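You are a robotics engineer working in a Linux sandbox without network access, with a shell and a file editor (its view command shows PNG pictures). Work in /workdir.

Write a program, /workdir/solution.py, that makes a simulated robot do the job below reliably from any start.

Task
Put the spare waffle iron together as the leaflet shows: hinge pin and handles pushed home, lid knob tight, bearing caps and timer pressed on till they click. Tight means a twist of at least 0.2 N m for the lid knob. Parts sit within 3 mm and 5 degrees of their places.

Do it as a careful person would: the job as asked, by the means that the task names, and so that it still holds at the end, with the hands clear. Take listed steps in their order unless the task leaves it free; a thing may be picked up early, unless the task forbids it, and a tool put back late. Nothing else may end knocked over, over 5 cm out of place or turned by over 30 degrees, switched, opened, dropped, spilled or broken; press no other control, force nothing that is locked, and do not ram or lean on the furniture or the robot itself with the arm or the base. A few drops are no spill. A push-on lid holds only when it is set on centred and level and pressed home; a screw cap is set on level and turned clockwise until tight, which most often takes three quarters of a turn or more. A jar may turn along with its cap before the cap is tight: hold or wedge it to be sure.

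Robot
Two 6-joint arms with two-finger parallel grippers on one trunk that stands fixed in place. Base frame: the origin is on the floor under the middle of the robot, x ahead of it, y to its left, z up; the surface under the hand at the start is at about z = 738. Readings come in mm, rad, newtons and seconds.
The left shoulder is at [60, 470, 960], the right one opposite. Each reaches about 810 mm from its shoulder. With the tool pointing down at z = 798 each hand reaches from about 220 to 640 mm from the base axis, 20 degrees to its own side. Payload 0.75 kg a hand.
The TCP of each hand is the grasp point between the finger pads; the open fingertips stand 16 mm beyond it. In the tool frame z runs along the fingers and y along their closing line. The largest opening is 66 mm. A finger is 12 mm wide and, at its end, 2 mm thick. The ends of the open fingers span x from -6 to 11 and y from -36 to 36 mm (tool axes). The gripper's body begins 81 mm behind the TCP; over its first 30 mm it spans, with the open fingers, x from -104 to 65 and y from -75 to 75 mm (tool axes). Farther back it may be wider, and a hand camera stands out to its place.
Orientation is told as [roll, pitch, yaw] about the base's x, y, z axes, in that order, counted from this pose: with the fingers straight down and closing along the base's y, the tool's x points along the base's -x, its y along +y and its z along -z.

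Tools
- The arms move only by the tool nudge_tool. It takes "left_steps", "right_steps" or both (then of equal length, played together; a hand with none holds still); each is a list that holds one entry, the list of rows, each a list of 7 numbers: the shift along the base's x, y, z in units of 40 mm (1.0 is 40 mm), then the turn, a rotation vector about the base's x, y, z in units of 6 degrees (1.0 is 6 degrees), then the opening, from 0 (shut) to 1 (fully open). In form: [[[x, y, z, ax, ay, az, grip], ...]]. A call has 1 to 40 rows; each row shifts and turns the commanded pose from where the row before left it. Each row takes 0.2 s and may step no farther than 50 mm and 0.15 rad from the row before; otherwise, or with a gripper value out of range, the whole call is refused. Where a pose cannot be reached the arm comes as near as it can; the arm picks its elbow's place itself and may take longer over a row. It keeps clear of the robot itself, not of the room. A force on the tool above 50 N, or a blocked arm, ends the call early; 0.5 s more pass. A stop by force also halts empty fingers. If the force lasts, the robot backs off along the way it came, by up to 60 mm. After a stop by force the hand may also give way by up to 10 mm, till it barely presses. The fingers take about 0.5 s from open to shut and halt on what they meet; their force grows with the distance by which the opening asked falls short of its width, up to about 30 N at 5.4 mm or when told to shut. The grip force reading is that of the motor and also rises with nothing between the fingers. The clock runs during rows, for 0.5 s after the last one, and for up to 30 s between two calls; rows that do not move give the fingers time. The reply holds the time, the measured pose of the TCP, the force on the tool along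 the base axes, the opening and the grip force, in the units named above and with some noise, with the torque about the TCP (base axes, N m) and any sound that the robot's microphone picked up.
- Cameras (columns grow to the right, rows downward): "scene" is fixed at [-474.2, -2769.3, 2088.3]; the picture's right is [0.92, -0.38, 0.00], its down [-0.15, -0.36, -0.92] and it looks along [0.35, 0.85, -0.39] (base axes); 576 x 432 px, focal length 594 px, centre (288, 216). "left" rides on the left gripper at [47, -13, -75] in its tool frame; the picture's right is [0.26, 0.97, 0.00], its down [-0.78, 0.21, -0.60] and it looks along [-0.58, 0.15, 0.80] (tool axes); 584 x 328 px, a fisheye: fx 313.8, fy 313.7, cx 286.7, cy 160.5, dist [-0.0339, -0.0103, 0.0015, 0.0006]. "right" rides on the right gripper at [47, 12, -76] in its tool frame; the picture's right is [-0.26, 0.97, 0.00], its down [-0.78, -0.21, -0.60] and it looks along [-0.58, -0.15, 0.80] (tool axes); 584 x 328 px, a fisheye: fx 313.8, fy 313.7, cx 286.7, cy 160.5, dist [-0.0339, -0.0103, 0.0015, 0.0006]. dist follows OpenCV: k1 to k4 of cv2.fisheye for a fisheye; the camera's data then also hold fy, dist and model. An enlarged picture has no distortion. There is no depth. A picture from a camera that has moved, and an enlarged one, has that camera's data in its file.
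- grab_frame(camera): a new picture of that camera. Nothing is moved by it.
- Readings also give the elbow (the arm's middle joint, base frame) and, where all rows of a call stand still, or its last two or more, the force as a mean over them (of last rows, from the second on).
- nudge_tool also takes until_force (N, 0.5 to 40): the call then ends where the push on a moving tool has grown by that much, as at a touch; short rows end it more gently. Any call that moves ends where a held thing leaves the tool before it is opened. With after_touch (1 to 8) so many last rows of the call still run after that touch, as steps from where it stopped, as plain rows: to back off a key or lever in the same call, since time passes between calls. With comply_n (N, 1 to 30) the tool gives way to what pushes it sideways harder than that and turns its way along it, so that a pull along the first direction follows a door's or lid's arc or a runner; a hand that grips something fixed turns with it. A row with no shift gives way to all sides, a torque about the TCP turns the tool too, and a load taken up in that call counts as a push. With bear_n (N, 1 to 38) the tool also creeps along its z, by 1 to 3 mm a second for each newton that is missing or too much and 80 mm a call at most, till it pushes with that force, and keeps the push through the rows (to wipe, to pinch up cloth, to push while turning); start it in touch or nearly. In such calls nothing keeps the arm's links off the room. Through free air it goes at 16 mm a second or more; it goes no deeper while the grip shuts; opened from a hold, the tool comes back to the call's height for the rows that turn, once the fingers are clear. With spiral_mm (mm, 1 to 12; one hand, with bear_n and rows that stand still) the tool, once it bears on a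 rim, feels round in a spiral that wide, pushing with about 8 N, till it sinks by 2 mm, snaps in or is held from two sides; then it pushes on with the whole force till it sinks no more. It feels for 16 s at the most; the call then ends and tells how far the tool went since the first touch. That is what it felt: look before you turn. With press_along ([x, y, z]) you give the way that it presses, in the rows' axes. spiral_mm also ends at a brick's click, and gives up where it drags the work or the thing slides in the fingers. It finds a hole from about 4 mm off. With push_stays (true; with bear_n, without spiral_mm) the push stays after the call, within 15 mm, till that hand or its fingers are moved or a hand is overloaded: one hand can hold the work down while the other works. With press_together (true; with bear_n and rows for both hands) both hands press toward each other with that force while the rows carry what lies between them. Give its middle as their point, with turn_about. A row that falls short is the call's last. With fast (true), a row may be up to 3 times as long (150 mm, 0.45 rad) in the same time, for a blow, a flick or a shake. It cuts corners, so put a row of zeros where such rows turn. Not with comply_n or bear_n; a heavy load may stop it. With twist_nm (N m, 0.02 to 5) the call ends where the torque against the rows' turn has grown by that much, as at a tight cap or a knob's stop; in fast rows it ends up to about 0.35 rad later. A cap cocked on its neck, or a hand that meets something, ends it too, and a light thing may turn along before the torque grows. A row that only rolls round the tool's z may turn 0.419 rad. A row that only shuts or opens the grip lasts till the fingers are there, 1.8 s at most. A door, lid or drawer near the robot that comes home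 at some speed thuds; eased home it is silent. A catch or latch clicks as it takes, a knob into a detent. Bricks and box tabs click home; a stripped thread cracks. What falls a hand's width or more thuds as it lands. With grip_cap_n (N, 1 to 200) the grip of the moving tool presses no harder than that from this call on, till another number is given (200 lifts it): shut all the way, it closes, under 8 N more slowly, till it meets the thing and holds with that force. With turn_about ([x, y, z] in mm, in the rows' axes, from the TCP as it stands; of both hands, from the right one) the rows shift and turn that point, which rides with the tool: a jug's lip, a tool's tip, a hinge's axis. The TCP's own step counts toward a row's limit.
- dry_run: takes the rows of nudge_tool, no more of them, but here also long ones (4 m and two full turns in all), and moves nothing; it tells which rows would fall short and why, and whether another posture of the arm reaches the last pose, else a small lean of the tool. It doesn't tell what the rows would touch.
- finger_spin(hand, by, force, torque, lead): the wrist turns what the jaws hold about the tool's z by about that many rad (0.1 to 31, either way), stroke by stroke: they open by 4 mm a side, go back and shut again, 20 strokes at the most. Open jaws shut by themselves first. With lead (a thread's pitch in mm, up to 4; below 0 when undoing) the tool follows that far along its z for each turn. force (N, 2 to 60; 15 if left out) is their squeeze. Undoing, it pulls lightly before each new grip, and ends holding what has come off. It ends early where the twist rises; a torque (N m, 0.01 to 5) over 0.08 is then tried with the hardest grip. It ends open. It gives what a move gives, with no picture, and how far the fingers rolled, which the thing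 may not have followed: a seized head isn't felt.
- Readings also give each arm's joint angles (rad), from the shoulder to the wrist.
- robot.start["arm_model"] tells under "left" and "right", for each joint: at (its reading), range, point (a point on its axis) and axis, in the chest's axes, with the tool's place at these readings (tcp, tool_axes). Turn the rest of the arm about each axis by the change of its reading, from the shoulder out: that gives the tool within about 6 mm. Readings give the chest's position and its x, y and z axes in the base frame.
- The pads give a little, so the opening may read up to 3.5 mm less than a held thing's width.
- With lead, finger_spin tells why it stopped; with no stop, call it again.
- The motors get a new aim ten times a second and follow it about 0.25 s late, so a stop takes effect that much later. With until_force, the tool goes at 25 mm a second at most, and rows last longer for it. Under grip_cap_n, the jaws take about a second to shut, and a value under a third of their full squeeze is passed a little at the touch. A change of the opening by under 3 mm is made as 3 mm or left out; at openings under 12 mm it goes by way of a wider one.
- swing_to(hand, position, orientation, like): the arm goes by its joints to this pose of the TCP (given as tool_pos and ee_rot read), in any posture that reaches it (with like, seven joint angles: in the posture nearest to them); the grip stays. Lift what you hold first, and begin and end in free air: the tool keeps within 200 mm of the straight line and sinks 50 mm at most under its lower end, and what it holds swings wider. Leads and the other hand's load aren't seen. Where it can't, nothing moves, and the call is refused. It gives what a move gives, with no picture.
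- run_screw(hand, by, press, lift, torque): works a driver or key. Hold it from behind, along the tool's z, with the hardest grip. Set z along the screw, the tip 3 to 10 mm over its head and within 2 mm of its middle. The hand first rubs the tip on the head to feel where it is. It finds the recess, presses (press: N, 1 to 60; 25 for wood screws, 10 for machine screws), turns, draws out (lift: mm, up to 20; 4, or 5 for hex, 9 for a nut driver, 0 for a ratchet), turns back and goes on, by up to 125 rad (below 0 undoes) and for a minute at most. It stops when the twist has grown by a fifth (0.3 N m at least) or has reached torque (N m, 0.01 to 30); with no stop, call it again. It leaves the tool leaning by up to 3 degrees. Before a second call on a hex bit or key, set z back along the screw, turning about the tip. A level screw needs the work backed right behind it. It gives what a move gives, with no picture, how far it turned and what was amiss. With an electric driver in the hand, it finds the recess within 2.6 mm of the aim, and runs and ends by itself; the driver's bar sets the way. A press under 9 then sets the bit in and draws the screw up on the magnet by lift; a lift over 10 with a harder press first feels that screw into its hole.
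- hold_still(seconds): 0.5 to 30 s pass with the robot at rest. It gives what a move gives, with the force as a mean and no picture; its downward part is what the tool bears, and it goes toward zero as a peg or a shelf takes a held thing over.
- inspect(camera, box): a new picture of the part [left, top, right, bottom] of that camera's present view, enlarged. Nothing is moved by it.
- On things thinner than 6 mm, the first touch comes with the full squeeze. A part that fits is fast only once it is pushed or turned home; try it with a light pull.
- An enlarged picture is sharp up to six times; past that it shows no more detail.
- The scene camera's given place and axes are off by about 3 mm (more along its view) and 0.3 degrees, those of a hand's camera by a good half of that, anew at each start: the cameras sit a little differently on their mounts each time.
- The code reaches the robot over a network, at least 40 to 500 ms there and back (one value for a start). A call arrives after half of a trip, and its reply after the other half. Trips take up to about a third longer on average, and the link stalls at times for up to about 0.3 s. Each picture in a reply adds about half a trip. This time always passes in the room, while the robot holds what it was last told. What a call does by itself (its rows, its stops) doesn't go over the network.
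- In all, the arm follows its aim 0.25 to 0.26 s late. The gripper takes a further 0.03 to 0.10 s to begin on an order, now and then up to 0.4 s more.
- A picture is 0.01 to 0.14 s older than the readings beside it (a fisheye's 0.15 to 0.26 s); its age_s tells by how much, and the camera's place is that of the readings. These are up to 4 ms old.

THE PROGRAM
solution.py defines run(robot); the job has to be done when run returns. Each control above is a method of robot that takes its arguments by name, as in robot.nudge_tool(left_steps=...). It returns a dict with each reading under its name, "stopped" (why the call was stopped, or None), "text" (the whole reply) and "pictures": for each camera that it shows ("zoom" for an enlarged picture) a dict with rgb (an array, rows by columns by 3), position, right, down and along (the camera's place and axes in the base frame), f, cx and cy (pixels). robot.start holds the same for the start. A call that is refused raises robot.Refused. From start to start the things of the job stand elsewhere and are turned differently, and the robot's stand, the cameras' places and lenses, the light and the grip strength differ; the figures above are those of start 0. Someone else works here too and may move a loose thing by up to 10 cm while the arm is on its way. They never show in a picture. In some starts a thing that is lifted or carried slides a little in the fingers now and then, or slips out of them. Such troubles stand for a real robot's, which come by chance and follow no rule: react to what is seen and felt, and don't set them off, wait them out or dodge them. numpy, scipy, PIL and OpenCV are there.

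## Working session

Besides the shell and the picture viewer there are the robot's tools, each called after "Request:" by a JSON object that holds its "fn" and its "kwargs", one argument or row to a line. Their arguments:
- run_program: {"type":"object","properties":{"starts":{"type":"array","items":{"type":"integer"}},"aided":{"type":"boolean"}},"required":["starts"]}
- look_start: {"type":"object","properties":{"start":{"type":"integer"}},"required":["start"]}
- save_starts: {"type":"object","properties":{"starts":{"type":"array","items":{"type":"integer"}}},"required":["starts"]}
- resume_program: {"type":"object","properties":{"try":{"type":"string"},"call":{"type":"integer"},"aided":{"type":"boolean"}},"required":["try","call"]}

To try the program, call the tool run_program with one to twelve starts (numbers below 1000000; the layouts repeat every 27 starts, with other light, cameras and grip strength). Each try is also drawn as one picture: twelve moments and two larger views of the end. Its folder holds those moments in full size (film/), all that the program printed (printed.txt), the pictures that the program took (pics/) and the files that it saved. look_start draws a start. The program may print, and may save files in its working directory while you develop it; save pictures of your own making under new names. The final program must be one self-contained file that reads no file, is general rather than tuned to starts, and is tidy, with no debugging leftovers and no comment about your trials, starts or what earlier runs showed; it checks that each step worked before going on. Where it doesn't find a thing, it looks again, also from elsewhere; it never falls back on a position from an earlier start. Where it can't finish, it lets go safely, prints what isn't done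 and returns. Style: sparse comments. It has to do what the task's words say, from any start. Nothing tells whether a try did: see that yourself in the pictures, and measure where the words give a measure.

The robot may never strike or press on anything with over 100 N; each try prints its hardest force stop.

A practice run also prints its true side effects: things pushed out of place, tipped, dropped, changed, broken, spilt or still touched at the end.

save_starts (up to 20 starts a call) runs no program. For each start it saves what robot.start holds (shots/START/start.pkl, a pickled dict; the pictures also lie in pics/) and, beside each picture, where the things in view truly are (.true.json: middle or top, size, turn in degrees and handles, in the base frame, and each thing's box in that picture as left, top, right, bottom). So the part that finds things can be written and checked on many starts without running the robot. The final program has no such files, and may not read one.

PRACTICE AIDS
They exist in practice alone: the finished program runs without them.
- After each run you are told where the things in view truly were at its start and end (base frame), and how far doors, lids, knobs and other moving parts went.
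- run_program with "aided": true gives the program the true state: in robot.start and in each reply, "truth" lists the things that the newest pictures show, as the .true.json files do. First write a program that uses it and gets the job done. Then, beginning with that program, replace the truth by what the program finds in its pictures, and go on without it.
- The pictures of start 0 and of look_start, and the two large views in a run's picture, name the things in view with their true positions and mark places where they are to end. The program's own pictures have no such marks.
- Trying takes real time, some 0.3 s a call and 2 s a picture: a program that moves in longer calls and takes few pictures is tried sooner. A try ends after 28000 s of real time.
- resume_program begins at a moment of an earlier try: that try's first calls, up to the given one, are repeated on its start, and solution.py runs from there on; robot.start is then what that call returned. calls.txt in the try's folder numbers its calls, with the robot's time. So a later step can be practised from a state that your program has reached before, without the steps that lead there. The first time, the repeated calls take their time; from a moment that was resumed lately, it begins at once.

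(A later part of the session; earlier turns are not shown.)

Request:
{"fn": "run_program", "kwargs": {
  "starts": [8,16,20,21,23,24,25,26,28,29,33,34],
  "aided": true
}}

```text
start 8: the program ran to its end; ended at 2409 s after 1329 calls; force stops 0; side effects: none; picture: runs/049_start8/film.png
truly, at the start (base frame, mm): waffle iron frame middle [596.0, -124.0, 799.0], turned -95.0 degrees; drip pan middle [593.0, -562.0, 763.0], turned 85.0 degrees; bearing block middle [434.0, 21.0, 767.0], turned -16.0 degrees; bearing block middle [539.0, -391.0, 767.0], turned -44.0 degrees; iron housing middle [393.0, 274.0, 772.0], turned -93.0 degrees; eared waffle grid middle [634.0, 157.0, 760.0], turned -98.0 degrees; bossed waffle grid middle [762.0, 362.0, 776.0], turned -1.0 degrees; iron lid middle [369.0, -483.0, 770.0], turned -93.0 degrees; hinge pin middle [297.0, -215.0, 757.0], turned -74.0 degrees; iron handle middle [422.0, -241.0, 757.0], turned 26.0 degrees; iron handle middle [645.0, -434.0, 757.0], turned 174.0 degrees; bearing cap middle [320.0, -35.0, 765.0], turned 77.0 degrees; bearing cap middle [359.0, -147.0, 765.0], turned 33.0 degrees; lid knob middle [449.0, -45.0, 758.0], turned 159.0 degrees; clip-on timer middle [436.0, -150.0, 757.0], turned -24.0 degrees
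truly, at the end (base frame, mm): waffle iron frame middle [361.0, -127.0, 799.0], turned -94.0 degrees; drip pan middle [360.0, -127.0, 781.0], turned 86.0 degrees; bearing block middle [350.0, -277.0, 859.0], turned 86.0 degrees; iron housing middle [358.0, -169.0, 878.0], turned -94.0 degrees; eared waffle grid middle [361.0, -129.0, 870.0], turned -94.0 degrees; iron lid middle [358.0, -191.0, 906.0], turned -93.0 degrees; hinge pin middle [355.0, -12.0, 893.0], turned -94.0 degrees; iron handle middle [345.0, -349.0, 873.0], turned -94.0 degrees; iron handle middle [348.0, -350.0, 905.0], turned -93.0 degrees; bearing cap middle [372.0, 22.0, 870.0], turned 86.0 degrees; bearing cap middle [350.0, -277.0, 870.0], turned 86.0 degrees; lid knob middle [361.0, -130.0, 928.0], turned 91.0 degrees; clip-on timer middle [358.0, -187.0, 928.0], turned -94.0 degrees
truly, parts that move: high chair tray turns from 0 (shut) to 95 (open) degrees: -0 at the start, -0 to -0 on the way, -0 at the end

start 16: the program ran to its end; ended at 2784 s after 1282 calls; force stops 0; side effects: none; picture: runs/049_start16/film.png
truly, at the start (base frame, mm): waffle iron frame middle [616.0, -162.0, 799.0], turned -94.0 degrees; drip pan middle [598.0, -672.0, 763.0], turned -3.0 degrees; bearing block middle [408.0, -106.0, 767.0], turned 27.0 degrees; bearing block middle [337.0, -53.0, 767.0], turned -94.0 degrees; iron housing middle [391.0, 234.0, 771.0], turned -96.0 degrees; eared waffle grid middle [636.0, 134.0, 759.0], turned -93.0 degrees; bossed waffle grid middle [756.0, 351.0, 776.0], turned 146.0 degrees; iron lid middle [350.0, -552.0, 770.0], turned -92.0 degrees; hinge pin middle [434.0, -305.0, 757.0], turned -112.0 degrees; iron handle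 middle [507.0, -428.0, 757.0], turned -63.0 degrees; iron handle middle [664.0, -429.0, 757.0], turned 78.0 degrees; bearing cap middle [325.0, -242.0, 765.0], turned 76.0 degrees; bearing cap middle [340.0, -106.0, 765.0], turned -103.0 degrees; lid knob middle [311.0, -162.0, 757.0], turned -68.0 degrees; clip-on timer middle [386.0, -179.0, 757.0], turned 143.0 degrees
truly, at the end (base frame, mm): waffle iron frame middle [373.0, -136.0, 799.0], turned -93.0 degrees; drip pan middle [372.0, -136.0, 781.0], turned 87.0 degrees; iron housing middle [371.0, -176.0, 877.0], turned -93.0 degrees; eared waffle grid middle [373.0, -134.0, 869.0], turned -92.0 degrees; iron lid middle [369.0, -197.0, 906.0], turned -93.0 degrees; hinge pin middle [366.0, -18.0, 892.0], turned -93.0 degrees; iron handle middle [362.0, -355.0, 872.0], turned -93.0 degrees; iron handle middle [360.0, -355.0, 904.0], turned -93.0 degrees; bearing cap middle [365.0, -285.0, 869.0], turned 87.0 degrees; bearing cap middle [381.0, 14.0, 869.0], turned 87.0 degrees; lid knob middle [372.0, -134.0, 928.0], turned -61.0 degrees; clip-on timer middle [369.0, -193.0, 928.0], turned -94.0 degrees
truly, parts that move: high chair tray turns from 0 (shut) to 95 (open) degrees: -0 at the start, -0 to -0 on the way, -0 at the end

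start 20: the program ran to its end; ended at 2614 s after 1304 calls; force stops 0; side effects: none; picture: runs/049_start20/film.png
truly, at the start (base frame, mm): waffle iron frame middle [599.0, -130.0, 791.0], turned -99.0 degrees; drip pan middle [609.0, -583.0, 755.0], turned -131.0 degrees; bearing block middle [303.0, -196.0, 759.0], turned -36.0 degrees; bearing block middle [413.0, -4.0, 759.0], turned 95.0 degrees; iron housing middle [398.0, 265.0, 763.0], turned -96.0 degrees; eared waffle grid middle [674.0, 191.0, 751.0], turned 84.0 degrees; bossed waffle grid middle [723.0, 400.0, 768.0], turned 159.0 degrees; iron lid middle [321.0, -485.0, 762.0], turned -94.0 degrees; hinge pin middle [386.0, -192.0, 749.0], turned 86.0 degrees; iron handle middle [385.0, -259.0, 749.0], turned -14.0 degrees; iron handle middle [614.0, -380.0, 749.0], turned -29.0 degrees; bearing cap middle [306.0, 8.0, 757.0], turned -61.0 degrees; bearing cap middle [387.0, -104.0, 757.0], turned -99.0 degrees; lid knob middle [298.0, -72.0, 749.0], turned 51.0 degrees; clip-on timer middle [453.0, -85.0, 749.0], turned -98.0 degrees
truly, at the end (base frame, mm): waffle iron frame middle [338.0, -130.0, 791.0], turned -98.0 degrees; drip pan middle [339.0, -129.0, 773.0], turned -98.0 degrees; bearing block middle [318.0, -279.0, 851.0], turned -98.0 degrees; iron housing middle [333.0, -171.0, 869.0], turned -98.0 degrees; eared waffle grid middle [338.0, -130.0, 861.0], turned 83.0 degrees; bossed waffle grid middle [337.0, -130.0, 896.0], turned 102.0 degrees; iron lid middle [330.0, -192.0, 897.0], turned -98.0 degrees; hinge pin middle [340.0, -13.0, 884.0], turned -99.0 degrees; iron handle middle [309.0, -349.0, 864.0], turned -98.0 degrees; iron handle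 middle [309.0, -349.0, 896.0], turned -97.0 degrees; bearing cap middle [358.0, 19.0, 861.0], turned -98.0 degrees; bearing cap middle [318.0, -279.0, 861.0], turned -97.0 degrees; lid knob middle [337.0, -130.0, 920.0], turned 11.0 degrees; clip-on timer middle [330.0, -188.0, 921.0], turned -98.0 degrees
truly, parts that move: high chair tray turns from 0 (shut) to 95 (open) degrees: -0 at the start, -0 to -0 on the way, -0 at the end

start 21: the program ran to its end; ended at 2279 s after 1238 calls; force stops 0; side effects: none; picture: runs/049_start21/film.png
truly, at the start (base frame, mm): waffle iron frame middle [607.0, -197.0, 789.0], turned -96.0 degrees; drip pan middle [664.0, -625.0, 753.0], turned -178.0 degrees; bearing block middle [298.0, -60.0, 757.0], turned 121.0 degrees; bearing block middle [329.0, -298.0, 757.0], turned -100.0 degrees; iron housing middle [412.0, 197.0, 762.0], turned -93.0 degrees; eared waffle grid middle [639.0, 113.0, 750.0], turned -95.0 degrees; bossed waffle grid middle [716.0, 320.0, 766.0], turned 104.0 degrees; iron lid middle [326.0, -590.0, 760.0], turned -98.0 degrees; hinge pin middle [429.0, -105.0, 747.0], turned 15.0 degrees; iron handle middle [420.0, -350.0, 747.0], turned -170.0 degrees; iron handle middle [526.0, -467.0, 747.0], turned 164.0 degrees; bearing cap middle [436.0, -207.0, 755.0], turned 80.0 degrees; bearing cap middle [350.0, -167.0, 755.0], turned -69.0 degrees; lid knob middle [263.0, -115.0, 748.0], turned 38.0 degrees; clip-on timer middle [445.0, -281.0, 747.0], turned -84.0 degrees
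truly, at the end (base frame, mm): waffle iron frame middle [350.0, -132.0, 789.0], turned -97.0 degrees; drip pan middle [350.0, -133.0, 771.0], turned -97.0 degrees; bearing block middle [331.0, -281.0, 849.0], turned 83.0 degrees; iron housing middle [346.0, -172.0, 868.0], turned -97.0 degrees; eared waffle grid middle [351.0, -131.0, 859.0], turned -97.0 degrees; bossed waffle grid middle [351.0, -130.0, 895.0], turned 66.0 degrees; iron lid middle [343.0, -193.0, 896.0], turned -98.0 degrees; hinge pin middle [353.0, -14.0, 883.0], turned -97.0 degrees; iron handle middle [323.0, -351.0, 863.0], turned -97.0 degrees; iron handle middle [321.0, -350.0, 894.0], turned -98.0 degrees; bearing cap middle [370.0, 16.0, 859.0], turned -97.0 degrees; bearing cap middle [331.0, -281.0, 859.0], turned -97.0 degrees; lid knob middle [351.0, -130.0, 918.0], turned 44.0 degrees; clip-on timer middle [343.0, -188.0, 918.0], turned -98.0 degrees
truly, parts that move: high chair tray turns from 0 (shut) to 95 (open) degrees: -0 at the start, -0 to -0 on the way, -0 at the end

start 23: the program ran to its end; ended at 2844 s after 1490 calls; force stops 0; side effects: none; picture: runs/049_start23/film.png
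truly, at the start (base frame, mm): waffle iron frame middle [597.0, -172.0, 789.0], turned -89.0 degrees; drip pan middle [677.0, -580.0, 753.0], turned 143.0 degrees; bearing block middle [443.0, -343.0, 757.0], turned -176.0 degrees; bearing block middle [443.0, -58.0, 757.0], turned -133.0 degrees; iron housing middle [378.0, 196.0, 761.0], turned -91.0 degrees; eared waffle grid middle [614.0, 120.0, 749.0], turned -92.0 degrees; bossed waffle grid middle [669.0, 347.0, 766.0], turned 25.0 degrees; iron lid middle [384.0, -603.0, 760.0], turned -98.0 degrees; hinge pin middle [301.0, -261.0, 747.0], turned -85.0 degrees; iron handle middle [448.0, -262.0, 747.0], turned -88.0 degrees; iron handle middle [363.0, -202.0, 747.0], turned -176.0 degrees; bearing cap middle [312.0, -80.0, 755.0], turned 126.0 degrees; bearing cap middle [385.0, -145.0, 755.0], turned 111.0 degrees; lid knob middle [278.0, -323.0, 747.0], turned 122.0 degrees; clip-on timer middle [270.0, -165.0, 747.0], turned 59.0 degrees
truly, at the end (base frame, mm): waffle iron frame middle [359.0, -133.0, 789.0], turned -90.0 degrees; drip pan middle [360.0, -132.0, 771.0], turned -90.0 degrees; bearing block middle [358.0, -283.0, 849.0], turned 90.0 degrees; bearing block middle [360.0, 17.0, 849.0], turned -90.0 degrees; iron housing middle [359.0, -173.0, 867.0], turned -90.0 degrees; eared waffle grid middle [359.0, -131.0, 859.0], turned -91.0 degrees; bossed waffle grid middle [358.0, -132.0, 894.0], turned -53.0 degrees; iron lid middle [358.0, -194.0, 895.0], turned -91.0 degrees; hinge pin middle [346.0, -16.0, 882.0], turned -91.0 degrees; iron handle middle [357.0, -353.0, 894.0], turned -91.0 degrees; iron handle middle [357.0, -354.0, 862.0], turned -90.0 degrees; bearing cap middle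 [360.0, 17.0, 859.0], turned 90.0 degrees; bearing cap middle [358.0, -283.0, 859.0], turned 90.0 degrees; lid knob middle [358.0, -132.0, 918.0], turned 143.0 degrees; clip-on timer middle [358.0, -190.0, 917.0], turned -91.0 degrees
truly, parts that move: high chair tray turns from 0 (shut) to 95 (open) degrees: -0 at the start, -0 to -0 on the way, -0 at the end

start 24: the program ran to its end; ended at 2485 s after 1313 calls; force stops 1, the hardest at 58 N; side effects: none; picture: runs/049_start24/film.png
truly, at the start (base frame, mm): waffle iron frame middle [633.0, -211.0, 801.0], turned -84.0 degrees; drip pan middle [691.0, -685.0, 765.0], turned -79.0 degrees; bearing block middle [437.0, -111.0, 769.0], turned -101.0 degrees; bearing block middle [483.0, -187.0, 769.0], turned -83.0 degrees; iron housing middle [367.0, 201.0, 774.0], turned -83.0 degrees; eared waffle grid middle [614.0, 105.0, 762.0], turned -84.0 degrees; bossed waffle grid middle [598.0, 346.0, 778.0], turned -77.0 degrees; iron lid middle [440.0, -622.0, 772.0], turned -85.0 degrees; hinge pin middle [359.0, -319.0, 759.0], turned -109.0 degrees; iron handle middle [478.0, -350.0, 759.0], turned -101.0 degrees; iron handle middle [589.0, -448.0, 759.0], turned -9.0 degrees; bearing cap middle [454.0, -45.0, 767.0], turned -74.0 degrees; bearing cap middle [315.0, -118.0, 767.0], turned -178.0 degrees; lid knob middle [429.0, -172.0, 760.0], turned 180.0 degrees; clip-on timer middle [705.0, -468.0, 759.0], turned -68.0 degrees
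truly, at the end (base frame, mm): waffle iron frame middle [394.0, -148.0, 801.0], turned -82.0 degrees; drip pan middle [393.0, -148.0, 783.0], turned -82.0 degrees; bearing block middle [372.0, 0.0, 861.0], turned 98.0 degrees; iron housing middle [400.0, -189.0, 880.0], turned -82.0 degrees; eared waffle grid middle [395.0, -148.0, 872.0], turned -82.0 degrees; bossed waffle grid middle [396.0, -148.0, 907.0], turned -167.0 degrees; iron lid middle [406.0, -210.0, 908.0], turned -81.0 degrees; hinge pin middle [362.0, -36.0, 895.0], turned -82.0 degrees; iron handle middle [427.0, -367.0, 875.0], turned -82.0 degrees; iron handle middle [431.0, -367.0, 906.0], turned -81.0 degrees; bearing cap middle [372.0, 0.0, 871.0], turned 99.0 degrees; bearing cap middle [416.0, -296.0, 871.0], turned -81.0 degrees; lid knob middle [396.0, -148.0, 930.0], turned 122.0 degrees; clip-on timer middle [405.0, -206.0, 930.0], turned -81.0 degrees
truly, parts that move: high chair tray turns from 0 (shut) to 95 (open) degrees: -0 at the start, -0 to -0 on the way, -0 at the end

start 25: the program ran to its end; ended at 2556 s after 1445 calls; force stops 0; side effects: none; picture: runs/049_start25/film.png
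truly, at the start (base frame, mm): waffle iron frame middle [619.0, -230.0, 797.0], turned -92.0 degrees; drip pan middle [689.0, -692.0, 761.0], turned 6.0 degrees; bearing block middle [559.0, 180.0, 765.0], turned -174.0 degrees; bearing block middle [453.0, -147.0, 765.0], turned -77.0 degrees; iron housing middle [397.0, 122.0, 770.0], turned -95.0 degrees; eared waffle grid middle [651.0, 49.0, 758.0], turned -93.0 degrees; bossed waffle grid middle [734.0, 281.0, 774.0], turned 121.0 degrees; iron lid middle [373.0, -629.0, 768.0], turned -95.0 degrees; hinge pin middle [329.0, -317.0, 755.0], turned 128.0 degrees; iron handle middle [422.0, -311.0, 755.0], turned 120.0 degrees; iron handle middle [506.0, -720.0, 755.0], turned -92.0 degrees; bearing cap middle [386.0, -159.0, 763.0], turned -112.0 degrees; bearing cap middle [305.0, -216.0, 763.0], turned 163.0 degrees; lid knob middle [365.0, -221.0, 756.0], turned -153.0 degrees; clip-on timer middle [618.0, -463.0, 755.0], turned 82.0 degrees
truly, at the end (base frame, mm): waffle iron frame middle [393.0, -130.0, 797.0], turned -96.0 degrees; drip pan middle [393.0, -130.0, 779.0], turned -96.0 degrees; bearing block middle [378.0, -279.0, 857.0], turned -96.0 degrees; iron housing middle [389.0, -171.0, 876.0], turned -96.0 degrees; eared waffle grid middle [393.0, -130.0, 867.0], turned -96.0 degrees; iron lid middle [387.0, -192.0, 904.0], turned -96.0 degrees; hinge pin middle [392.0, -13.0, 891.0], turned -96.0 degrees; iron handle middle [371.0, -350.0, 871.0], turned -96.0 degrees; iron handle middle [370.0, -350.0, 902.0], turned -96.0 degrees; bearing cap middle [408.0, 19.0, 867.0], turned -96.0 degrees; bearing cap middle [378.0, -279.0, 867.0], turned -96.0 degrees; lid knob middle [393.0,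 -129.0, 926.0], turned -179.0 degrees; clip-on timer middle [387.0, -188.0, 926.0], turned -96.0 degrees
truly, parts that move: high chair tray turns from 0 (shut) to 95 (open) degrees: -0 at the start, -0 to -0 on the way, -0 at the end

start 26: the program ran to its end; ended at 3824 s after 2141 calls; force stops 0; side effects: none; picture: runs/049_start26/film.png
truly, at the start (base frame, mm): waffle iron frame middle [639.0, -233.0, 795.0], turned -90.0 degrees; drip pan middle [706.0, -733.0, 759.0], turned -134.0 degrees; bearing block middle [479.0, -287.0, 763.0], turned -92.0 degrees; bearing block middle [469.0, -169.0, 763.0], turned -13.0 degrees; iron housing middle [399.0, 173.0, 767.0], turned -90.0 degrees; eared waffle grid middle [644.0, 44.0, 755.0], turned -91.0 degrees; bossed waffle grid middle [716.0, 267.0, 771.0], turned -88.0 degrees; iron lid middle [398.0, -610.0, 766.0], turned -88.0 degrees; hinge pin middle [365.0, -285.0, 753.0], turned -26.0 degrees; iron handle middle [551.0, -477.0, 753.0], turned -69.0 degrees; iron handle middle [691.0, -496.0, 753.0], turned -54.0 degrees; bearing cap middle [408.0, -146.0, 761.0], turned 93.0 degrees; bearing cap middle [384.0, -92.0, 761.0], turned -97.0 degrees; lid knob middle [331.0, -370.0, 753.0], turned -118.0 degrees; clip-on timer middle [429.0, -379.0, 753.0], turned 14.0 degrees
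truly, at the end (base frame, mm): waffle iron frame middle [398.0, -123.0, 795.0], turned -93.0 degrees; drip pan middle [398.0, -123.0, 777.0], turned -93.0 degrees; bearing block middle [389.0, -273.0, 855.0], turned 87.0 degrees; iron housing middle [396.0, -163.0, 873.0], turned -93.0 degrees; eared waffle grid middle [398.0, -121.0, 865.0], turned -93.0 degrees; iron lid middle [395.0, -184.0, 901.0], turned -93.0 degrees; hinge pin middle [391.0, -5.0, 888.0], turned -93.0 degrees; iron handle middle [386.0, -342.0, 868.0], turned -93.0 degrees; iron handle middle [386.0, -342.0, 900.0], turned -94.0 degrees; bearing cap middle [389.0, -273.0, 865.0], turned 87.0 degrees; bearing cap middle [407.0, 27.0, 865.0], turned -94.0 degrees; lid knob middle [398.0, -121.0, 924.0], turned 176.0 degrees; clip-on timer middle [395.0, -179.0, 923.0], turned -94.0 degrees
truly, parts that move: high chair tray turns from 0 (shut) to 95 (open) degrees: -0 at the start, -0 to -0 on the way, -0 at the end

start 28: the program ran to its end; ended at 2379 s after 1349 calls; force stops 0; side effects: none; picture: runs/049_start28/film.png
truly, at the start (base frame, mm): waffle iron frame middle [635.0, -116.0, 795.0], turned -85.0 degrees; drip pan middle [701.0, -567.0, 759.0], turned 25.0 degrees; bearing block middle [434.0, -18.0, 763.0], turned -117.0 degrees; bearing block middle [462.0, -115.0, 763.0], turned -97.0 degrees; iron housing middle [371.0, 271.0, 767.0], turned -84.0 degrees; eared waffle grid middle [628.0, 184.0, 755.0], turned -86.0 degrees; bossed waffle grid middle [669.0, 393.0, 772.0], turned -89.0 degrees; iron lid middle [447.0, -562.0, 766.0], turned -86.0 degrees; hinge pin middle [456.0, -183.0, 753.0], turned -80.0 degrees; iron handle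 middle [457.0, -282.0, 753.0], turned -134.0 degrees; iron handle middle [742.0, -358.0, 753.0], turned 100.0 degrees; bearing cap middle [363.0, -200.0, 761.0], turned -23.0 degrees; bearing cap middle [391.0, -82.0, 761.0], turned -168.0 degrees; lid knob middle [329.0, -304.0, 753.0], turned 129.0 degrees; clip-on timer middle [313.0, -25.0, 753.0], turned -69.0 degrees
truly, at the end (base frame, mm): waffle iron frame middle [403.0, -136.0, 795.0], turned -84.0 degrees; drip pan middle [403.0, -137.0, 777.0], turned 96.0 degrees; bearing block middle [387.0, 13.0, 855.0], turned 96.0 degrees; iron housing middle [408.0, -176.0, 873.0], turned -84.0 degrees; eared waffle grid middle [404.0, -135.0, 865.0], turned -84.0 degrees; bossed waffle grid middle [403.0, -135.0, 900.0], turned -139.0 degrees; iron lid middle [410.0, -197.0, 901.0], turned -84.0 degrees; hinge pin middle [378.0, -21.0, 888.0], turned -83.0 degrees; iron handle middle [427.0, -355.0, 868.0], turned -84.0 degrees; iron handle middle [427.0, -354.0, 900.0], turned -84.0 degrees; bearing cap middle [419.0, -285.0, 865.0], turned 96.0 degrees; bearing cap middle [387.0, 13.0, 865.0], turned -83.0 degrees; lid knob middle [403.0, -135.0, 924.0], turned 116.0 degrees; clip-on timer middle [409.0, -192.0, 923.0], turned -84.0 degrees
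truly, parts that move: high chair tray turns from 0 (shut) to 95 (open) degrees: -0 at the start, -0 to -0 on the way, -0 at the end

start 29: the program ran to its end; ended at 2171 s after 1188 calls; force stops 0; side effects: none; picture: runs/049_start29/film.png
truly, at the start (base frame, mm): waffle iron frame middle [586.0, -157.0, 796.0], turned -91.0 degrees; drip pan middle [635.0, -626.0, 760.0], turned -34.0 degrees; bearing block middle [375.0, -37.0, 764.0], turned -154.0 degrees; bearing block middle [265.0, -93.0, 764.0], turned 77.0 degrees; iron housing middle [377.0, 255.0, 768.0], turned -89.0 degrees; eared waffle grid middle [610.0, 142.0, 756.0], turned -91.0 degrees; bossed waffle grid middle [697.0, 367.0, 773.0], turned -17.0 degrees; iron lid middle [370.0, -579.0, 767.0], turned -95.0 degrees; hinge pin middle [408.0, -232.0, 754.0], turned -179.0 degrees; iron handle middle [656.0, -404.0, 754.0], turned -153.0 degrees; iron handle middle [540.0, -387.0, 754.0], turned 31.0 degrees; bearing cap middle [436.0, -104.0, 762.0], turned -120.0 degrees; bearing cap middle [309.0, -152.0, 762.0], turned 5.0 degrees; lid knob middle [301.0, -216.0, 754.0], turned -180.0 degrees; clip-on timer middle [343.0, -273.0, 754.0], turned -162.0 degrees
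truly, at the end (base frame, mm): waffle iron frame middle [362.0, -133.0, 796.0], turned -91.0 degrees; drip pan middle [361.0, -133.0, 778.0], turned 89.0 degrees; bearing block middle [366.0, 17.0, 856.0], turned 89.0 degrees; iron housing middle [361.0, -173.0, 874.0], turned -92.0 degrees; eared waffle grid middle [362.0, -132.0, 866.0], turned -91.0 degrees; bossed waffle grid middle [362.0, -131.0, 901.0], turned -71.0 degrees; iron lid middle [360.0, -194.0, 902.0], turned -92.0 degrees; hinge pin middle [352.0, -16.0, 889.0], turned -92.0 degrees; iron handle middle [354.0, -353.0, 901.0], turned -92.0 degrees; iron handle middle [357.0, -353.0, 869.0], turned -92.0 degrees; bearing cap middle [359.0, -283.0, 866.0], turned -91.0 degrees; bearing cap middle [366.0, 17.0, 866.0], turned -92.0 degrees; lid knob middle [362.0, -131.0, 925.0], turned 155.0 degrees; clip-on timer middle [360.0, -190.0, 924.0], turned -92.0 degrees
truly, parts that move: high chair tray turns from 0 (shut) to 95 (open) degrees: -0 at the start, -0 to -0 on the way, -0 at the end

start 33: the program ran to its end; ended at 2474 s after 1204 calls; force stops 0; side effects: none; picture: runs/049_start33/film.png
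truly, at the start (base frame, mm): waffle iron frame middle [627.0, -140.0, 801.0], turned -92.0 degrees; drip pan middle [613.0, -630.0, 765.0], turned 10.0 degrees; bearing block middle [429.0, -101.0, 769.0], turned 60.0 degrees; bearing block middle [297.0, -301.0, 769.0], turned -173.0 degrees; iron housing middle [400.0, 255.0, 774.0], turned -92.0 degrees; eared waffle grid middle [646.0, 144.0, 762.0], turned -93.0 degrees; bossed waffle grid middle [715.0, 397.0, 778.0], turned -154.0 degrees; iron lid middle [373.0, -533.0, 772.0], turned -94.0 degrees; hinge pin middle [452.0, -185.0, 759.0], turned -97.0 degrees; iron handle middle [727.0, -422.0, 759.0], turned 98.0 degrees; iron handle middle [598.0, -411.0, 759.0], turned -19.0 degrees; bearing cap middle [377.0, -2.0, 767.0], turned 135.0 degrees; bearing cap middle [362.0, -71.0, 767.0], turned -104.0 degrees; lid knob middle [337.0, -167.0, 760.0], turned 0.0 degrees; clip-on timer middle [384.0, -269.0, 759.0], turned 148.0 degrees
truly, at the end (base frame, mm): waffle iron frame middle [391.0, -139.0, 801.0], turned -92.0 degrees; drip pan middle [391.0, -139.0, 783.0], turned 88.0 degrees; iron housing middle [390.0, -181.0, 880.0], turned -92.0 degrees; eared waffle grid middle [391.0, -141.0, 872.0], turned -92.0 degrees; iron lid middle [391.0, -203.0, 908.0], turned -91.0 degrees; hinge pin middle [381.0, -24.0, 895.0], turned -92.0 degrees; iron handle middle [387.0, -361.0, 906.0], turned -91.0 degrees; iron handle middle [383.0, -361.0, 875.0], turned -92.0 degrees; bearing cap middle [398.0, 11.0, 871.0], turned -93.0 degrees; bearing cap middle [385.0, -289.0, 871.0], turned -92.0 degrees; lid knob middle [392.0, -141.0, 930.0], turned -11.0 degrees; clip-on timer middle [391.0, -198.0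, 931.0], turned -92.0 degrees
truly, parts that move: high chair tray turns from 0 (shut) to 95 (open) degrees: -0 at the start, -0 to -0 on the way, -0 at the end

start 34: the program ran to its end; ended at 2684 s after 1424 calls; force stops 0; side effects: none; picture: runs/049_start34/film.png
truly, at the start (base frame, mm): waffle iron frame middle [626.0, -63.0, 789.0], turned -88.0 degrees; drip pan middle [749.0, -523.0, 753.0], turned 115.0 degrees; bearing block middle [473.0, 48.0, 757.0], turned 44.0 degrees; bearing block middle [476.0, -40.0, 757.0], turned -113.0 degrees; iron housing middle [381.0, 319.0, 761.0], turned -92.0 degrees; eared waffle grid middle [633.0, 212.0, 749.0], turned -89.0 degrees; bossed waffle grid middle [725.0, 408.0, 766.0], turned 0.0 degrees; iron lid middle [420.0, -496.0, 760.0], turned -90.0 degrees; hinge pin middle [323.0, -167.0, 747.0], turned -9.0 degrees; iron handle middle [411.0, -219.0, 747.0], turned 132.0 degrees; iron handle middle [581.0, -342.0, 747.0], turned -41.0 degrees; bearing cap middle [345.0, 5.0, 755.0], turned -80.0 degrees; bearing cap middle [374.0, -58.0, 755.0], turned 144.0 degrees; lid knob middle [281.0, 52.0, 747.0], turned -7.0 degrees; clip-on timer middle [434.0, -140.0, 747.0], turned -72.0 degrees
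truly, at the end (base frame, mm): waffle iron frame middle [376.0, -137.0, 789.0], turned -90.0 degrees; drip pan middle [375.0, -138.0, 771.0], turned 90.0 degrees; bearing block middle [376.0, 14.0, 849.0], turned 90.0 degrees; bearing block middle [376.0, -287.0, 849.0], turned 90.0 degrees; iron housing middle [376.0, -177.0, 867.0], turned -90.0 degrees; eared waffle grid middle [375.0, -136.0, 859.0], turned -90.0 degrees; bossed waffle grid middle [375.0, -137.0, 895.0], turned -49.0 degrees; iron lid middle [375.0, -199.0, 896.0], turned -90.0 degrees; hinge pin middle [363.0, -20.0, 882.0], turned -90.0 degrees; iron handle middle [376.0, -357.0, 862.0], turned -90.0 degrees; iron handle middle [375.0, -357.0, 894.0], turned -90.0 degrees; bearing cap middle [376.0, -287.0, 859.0], turned -90.0 degrees; bearing cap middle [376.0, 13.0, 859.0], turned 90.0 degrees; lid knob middle [375.0, -137.0, 918.0], turned -45.0 degrees; clip-on timer middle [375.0, -194.0, 919.0], turned -90.0 degrees
truly, parts that move: high chair tray turns from 0 (shut) to 95 (open) degrees: -0 at the start, -0 to -0 on the way, -0 at the end
```

```bash
cd /workdir; for s in 8 16 20 21 23 24 25 26 28 29 33 34; do echo "== $s"; grep -E "^(TROUBLE|LOST|FINISHED|FAILED|TRUTH|ROLLED)" runs/049_start$s/out.txt | cut -c1-220; done
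```

```text
== 8
TROUBLE c900 Trouble('the bossed grid is too far out to be lifted') | <lambda> do_step fit_bossed reach_across take take lift slide_nearer
FINISHED
TRUTH [(1, [882.0, 904.0])] est (-0.2 -0.7 -0.5 | -3.1 0.6 1.1)
ROLLED 22
TRUTH [(1, [882.0, 904.0])] est (-0.3 -0.5 -1.5 | -2.6 2.2 1.0)
== 16
TROUBLE c753 Trouble('the bossed grid is too far out to be lifted') | <lambda> do_step fit_bossed reach_across take take lift slide_nearer
FINISHED
TRUTH [(1, [881.0, 903.0])] est (0.1 -0.0 -0.1 | 0.7 0.8 0.5)
== 20
TROUBLE c899 Trouble('the bossed grid is too far out to be lifted') | <lambda> do_step fit_bossed reach_across take take lift slide_nearer
FINISHED
TRUTH [(1, [873.0, 895.0])] est (-0.2 -0.9 -0.8 | -2.2 0.9 0.8)
== 21
TROUBLE c768 Trouble('the bossed grid is too far out to be lifted') | <lambda> do_step fit_bossed reach_across take take lift slide_nearer
FINISHED
TRUTH [(2, [871.0, 894.0])] est (-0.2 0.2 0.1 | -0.4 2.5 1.6)
== 23
TROUBLE c198 Trouble('the hinge pin slipped out') | prepare park shift_to take take lift glide send send
LOST c198 hinge pin
FINISHED
== 24
TROUBLE c163 Trouble('the fingers missed the bearing block') | prepare park shift_to take take grasp
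LOST c165 bearing block
TROUBLE c165 Trouble('the bearing block is not where it was') | prepare park shift_to take take reach_for sight
TROUBLE c1257 Trouble('the hinge pin is not home') | <lambda> recheck do_step fit_pin push_home
TROUBLE c1264 Trouble('the hinge pin is not home') | <lambda> recheck do_step fit_pin push_home
TROUBLE c1271 Trouble('the hinge pin is not home') | <lambda> recheck do_step fit_pin push_home
FAILED
TRUTH [(55, [880.0, 909.0])] est (7.1 0.8 0.5 | -6.2 11.4 2.8)
ROLLED 30
TRUTH [(1, [884.0, 906.0])] est (-0.2 -0.9 -0.3 | -1.2 1.5 0.7)
== 25
LOST c116 hinge pin
TROUBLE c700 Trouble('the bearing cap has not clicked') | <lambda> do_step fit_clip
TROUBLE c724 Trouble('the bearing cap has not clicked') | <lambda> do_step fit_clip
TROUBLE c877 Trouble('the eared grid slipped out') | <lambda> do_step fit_eared bring_by_both carry send send
TROUBLE c948 Trouble('the bossed grid is too far out to be lifted') | <lambda> do_step fit_bossed reach_across take take lift slide_nearer
FINISHED
== 26
LOST c57 hinge pin
LOST c66 hinge pin
TROUBLE c757 Trouble('the left hand does not reach') | <lambda> do_step fit_eared stage_eared slide glide
TROUBLE c832 Trouble('the eared grid slipped out') | <lambda> do_step fit_eared bring_by_both carry send send
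TROUBLE c908 Trouble('the bossed grid is too far out to be lifted') | <lambda> do_step fit_bossed reach_across take take lift slide_nearer
TROUBLE c1635 Trouble('the handle does not go in') | <lambda> do_step fit_handle install
TROUBLE c2029 Trouble('the handle does not go in') | <lambda> do_step fit_handle install
LOST c2047 handle
FINISHED
== 28
LOST c263 timer
TROUBLE c263 Trouble('the timer is not where it was') | prepare park shift_to take take reach_for sight
FINISHED
== 29
LOST c62 hinge pin
TROUBLE c760 Trouble('the bossed grid is too far out to be lifted') | <lambda> do_step fit_bossed reach_across take take lift slide_nearer
FINISHED
TRUTH [(1, [878.0, 900.0])] est (-0.5 -1.8 -1.1 | -2.5 0.7 1.3)
== 33
TROUBLE c731 Trouble('the bossed grid is too far out to be lifted') | <lambda> do_step fit_bossed reach_across take take lift slide_nearer
TROUBLE c1159 Trouble('the left hand does not reach') | <lambda> recheck level_pin press draw_back glide
FINISHED
TRUTH [(1, [884.0, 906.0])] est (0.1 -0.4 -1.3 | -3.4 -1.1 0.7)
ROLLED 22
TRUTH [(1, [884.0, 906.0])] est (-0.1 -0.6 -0.2 | -1.4 1.8 1.2)
== 34
LOST c83 hinge pin
TROUBLE c483 Trouble('the drip pan does not sit in its place') | <lambda> do_step fit_pan insist
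TROUBLE c889 Trouble('the eared grid slipped out') | <lambda> do_step fit_eared stage_eared slide glide send send
LOST c894 eared grid
TROUBLE c894 Trouble('the eared grid is not where it was') | <lambda> do_step fit_eared bring_by_both reach_for sight
LOST c925 eared grid
TROUBLE c925 Trouble('the eared grid is not where it was') | <lambda> do_step fit_eared bring_by_both reach_for sight
FINISHED
```

```bash
cd /workdir; wc -l src/*.py; cat exp17.py; cat mk.sh; ls runs/049_start24
```

```text
   218 src/a_core.py
   182 src/b_shape.py
   113 src/c_edge.py
   171 src/d_parts.py
    53 src/dev_kin.py
   177 src/dev_log.py
    82 src/dev_min.py
   170 src/e_belief.py
   227 src/f_arm.py
   153 src/g_find.py
   351 src/h_world.py
   318 src/i_survey.py
   354 src/j_hands.py
   306 src/k_table.py
   266 src/l_fit.py
   267 src/l_pair.py
   391 src/m_job.py
  3799 total

def run(robot):
    import traceback
    w = Full(Spy(robot)); w.moves = []
    full_run(w, w.work)
    if w.done < 14 or w.robot.n > 1330: return
    try:
        seat = [s for s in w.seats if s.kind is PIN][0]; pin = seat.part; arm = w.right
        def truth():
            say('TRUTH', [(t['tilt'], t['foot_top_z']) for k, T, t in w.robot.truth if k is PIN], 'est', show(inv(seat.pose()) @ pin.pose()))
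        truth()
        a = (22, -12, 30, -20)[w.robot.n % 4]
        _, grip = w.handiest([arm], pin, [g for g in every_grip(PIN) if g.T[2, 2] < -0.9])
        w.reach_for(arm, pin, grip); w.set_grip(arm, 0)
        w.glide(arm, pin.pose() @ pose(10 * EZ, ry(a * DEG)) @ pose(-10 * EZ) @ grip.T, 4); w.relax(arm); w.draw_back(arm, 40)
        say('ROLLED', a); w.level_pin(seat); truth(); w.stand_back()
    except Exception:
        traceback.print_exc(file=OUT)
    finish(w)
#!/bin/bash
# usage: mk.sh extra files...
cat src/[a-z]_*.py "$@" > solution.py && python -m py_compile solution.py && wc -l solution.py
calls.txt
film
film.png
moves.pkl
out.txt
pics
printed.txt
solution.py
state_s0_341.pkl
state_s10_900.pkl
state_s11_961.pkl
state_s12_1061.pkl
state_s13_1179.pkl
state_s14_1243.pkl
state_s14_1246.pkl
state_s14_1249.pkl
state_s1_375.pkl
state_s2_427.pkl
state_s3_464.pkl
state_s4_513.pkl
state_s5_574.pkl
state_s6_634.pkl
state_s7_714.pkl
state_s8_794.pkl
state_s9_852.pkl
state_table_83.pkl
v0006.jpg
v0008.jpg
v0010.jpg
v0012.jpg
v0014.jpg
v0016.jpg
v0019.jpg
v0021.jpg
v0023.jpg
v0025.jpg
v0027.jpg
v0029.jpg
v0032.jpg
v0033.jpg
v0034.jpg
v0035.jpg
v0036.jpg
v0037.jpg
v0038.jpg
v0040.jpg
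v0041.jpg
v0042.jpg
v0043.jpg
v0044.jpg
v0046.jpg
v0047.jpg
v0048.jpg
v0049.jpg
v0050.jpg
v0051.jpg
v0052.jpg
v0054.jpg
v0055.jpg
v0056.jpg
v0057.jpg
v0059.jpg
v0060.jpg
v0061.jpg
v0062.jpg
v0063.jpg
v0065.jpg
v0066.jpg
v0068.jpg
v0070.jpg
v0072.jpg
v0073.jpg
v0076.jpg
v0078.jpg
v0080.jpg
v0082.jpg
v0085.jpg
v0092.jpg
v0094.jpg
v0107.jpg
v0109.jpg
v0117.jpg
v0119.jpg
v0130.jpg
v0132.jpg
v0139.jpg
v0141.jpg
v0152.jpg
v0155.jpg
v0165.jpg
v0167.jpg
v0168.jpg
v0169.jpg
v0171.jpg
v0176.jpg
v0183.jpg
v0185.jpg
v0195.jpg
v0197.jpg
v0204.jpg
v0206.jpg
v0217.jpg
v0219.jpg
v0226.jpg
v0229.jpg
v0240.jpg
v0243.jpg
v0251.jpg
v0253.jpg
v0263.jpg
v0265.jpg
v0273.jpg
v0275.jpg
v0286.jpg
v0288.jpg
v0305.jpg
v0307.jpg
v0309.jpg
v0311.jpg
v0313.jpg
v0315.jpg
v0317.jpg
v0323.jpg
v0325.jpg
v0332.jpg
v0334.jpg
v0336.jpg
v0341.jpg
v0343.jpg
v0351.jpg
v0356.jpg
v0357.jpg
v0360.jpg
v0361.jpg
v0368.jpg
v0369.jpg
v0374.jpg
v0375.jpg
v0378.jpg
v0385.jpg
v0389.jpg
v0390.jpg
v0395.jpg
v0396.jpg
v0407.jpg
v0408.jpg
v0420.jpg
v0421.jpg
v0426.jpg
v0427.jpg
v0429.jpg
v0437.jpg
v0440.jpg
v0441.jpg
v0444.jpg
v0445.jpg
v0457.jpg
v0458.jpg
v0463.jpg
v0464.jpg
v0466.jpg
v0472.jpg
v0483.jpg
v0484.jpg
v0487.jpg
v0488.jpg
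v0490.jpg
v0491.jpg
v0493.jpg
v0494.jpg
v0502.jpg
v0503.jpg
v0512.jpg
v0513.jpg
v0515.jpg
v0523.jpg
v0526.jpg
v0527.jpg
v0532.jpg
v0533.jpg
v0546.jpg
v0547.jpg
v0552.jpg
v0553.jpg
v0555.jpg
v0576.jpg
v0583.jpg
v0586.jpg
v0587.jpg
v0592.jpg
v0593.jpg
v0608.jpg
v0609.jpg
v0614.jpg
v0615.jpg
v0617.jpg
v0636.jpg
v0644.jpg
v0647.jpg
v0648.jpg
v0651.jpg
v0652.jpg
v0661.jpg
v0662.jpg
v0674.jpg
v0675.jpg
v0685.jpg
v0686.jpg
v0697.jpg
v0698.jpg
v0707.jpg
v0708.jpg
v0713.jpg
v0714.jpg
v0716.jpg
v0740.jpg
v0742.jpg
v0749.jpg
v0756.jpg
v0757.jpg
v0759.jpg
v0760.jpg
v0762.jpg
v0763.jpg
v0765.jpg
v0766.jpg
v0774.jpg
v0775.jpg
v0783.jpg
v0784.jpg
v0786.jpg
v0787.jpg
v0793.jpg
v0794.jpg
v0798.jpg
v0807.jpg
v0811.jpg
v0812.jpg
v0828.jpg
v0829.jpg
v0832.jpg
v0840.jpg
v0841.jpg
v0845.jpg
v0846.jpg
v0851.jpg
v0852.jpg
v0854.jpg
v0864.jpg
v0868.jpg
v0869.jpg
v0874.jpg
v0875.jpg
v0882.jpg
v0883.jpg
v0889.jpg
v0890.jpg
v0893.jpg
v0894.jpg
v0899.jpg
v0900.jpg
v0902.jpg
v0909.jpg
v0914.jpg
v0915.jpg
v0920.jpg
v0921.jpg
v0935.jpg
v0936.jpg
v0946.jpg
v0947.jpg
v0954.jpg
v0955.jpg
v0960.jpg
v0961.jpg
v0963.jpg
v0973.jpg
v0976.jpg
v0977.jpg
v0980.jpg
v0981.jpg
v0991.jpg
v0992.jpg
v0997.jpg
v0998.jpg
v1000.jpg
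v1012.jpg
v1021.jpg
v1030.jpg
v1039.jpg
v1056.jpg
v1060.jpg
v1061.jpg
v1063.jpg
v1071.jpg
v1075.jpg
v1076.jpg
v1081.jpg
v1082.jpg
v1092.jpg
v1093.jpg
v1127.jpg
v1128.jpg
v1151.jpg
v1152.jpg
v1157.jpg
v1158.jpg
v1160.jpg
v1181.jpg
v1188.jpg
v1191.jpg
v1192.jpg
v1197.jpg
v1198.jpg
v1212.jpg
v1213.jpg
v1221.jpg
v1222.jpg
v1236.jpg
v1237.jpg
v1242.jpg
v1243.jpg
v1245.jpg
v1246.jpg
v1248.jpg
v1249.jpg
v1251.jpg
v1252.jpg
v1253.jpg
v1254.jpg
v1256.jpg
v1257.jpg
v1259.jpg
v1261.jpg
v1262.jpg
v1263.jpg
v1264.jpg
v1266.jpg
v1268.jpg
v1269.jpg
v1270.jpg
v1271.jpg
v1277.jpg
v1297.jpg
v1299.jpg
v1312.jpg
```

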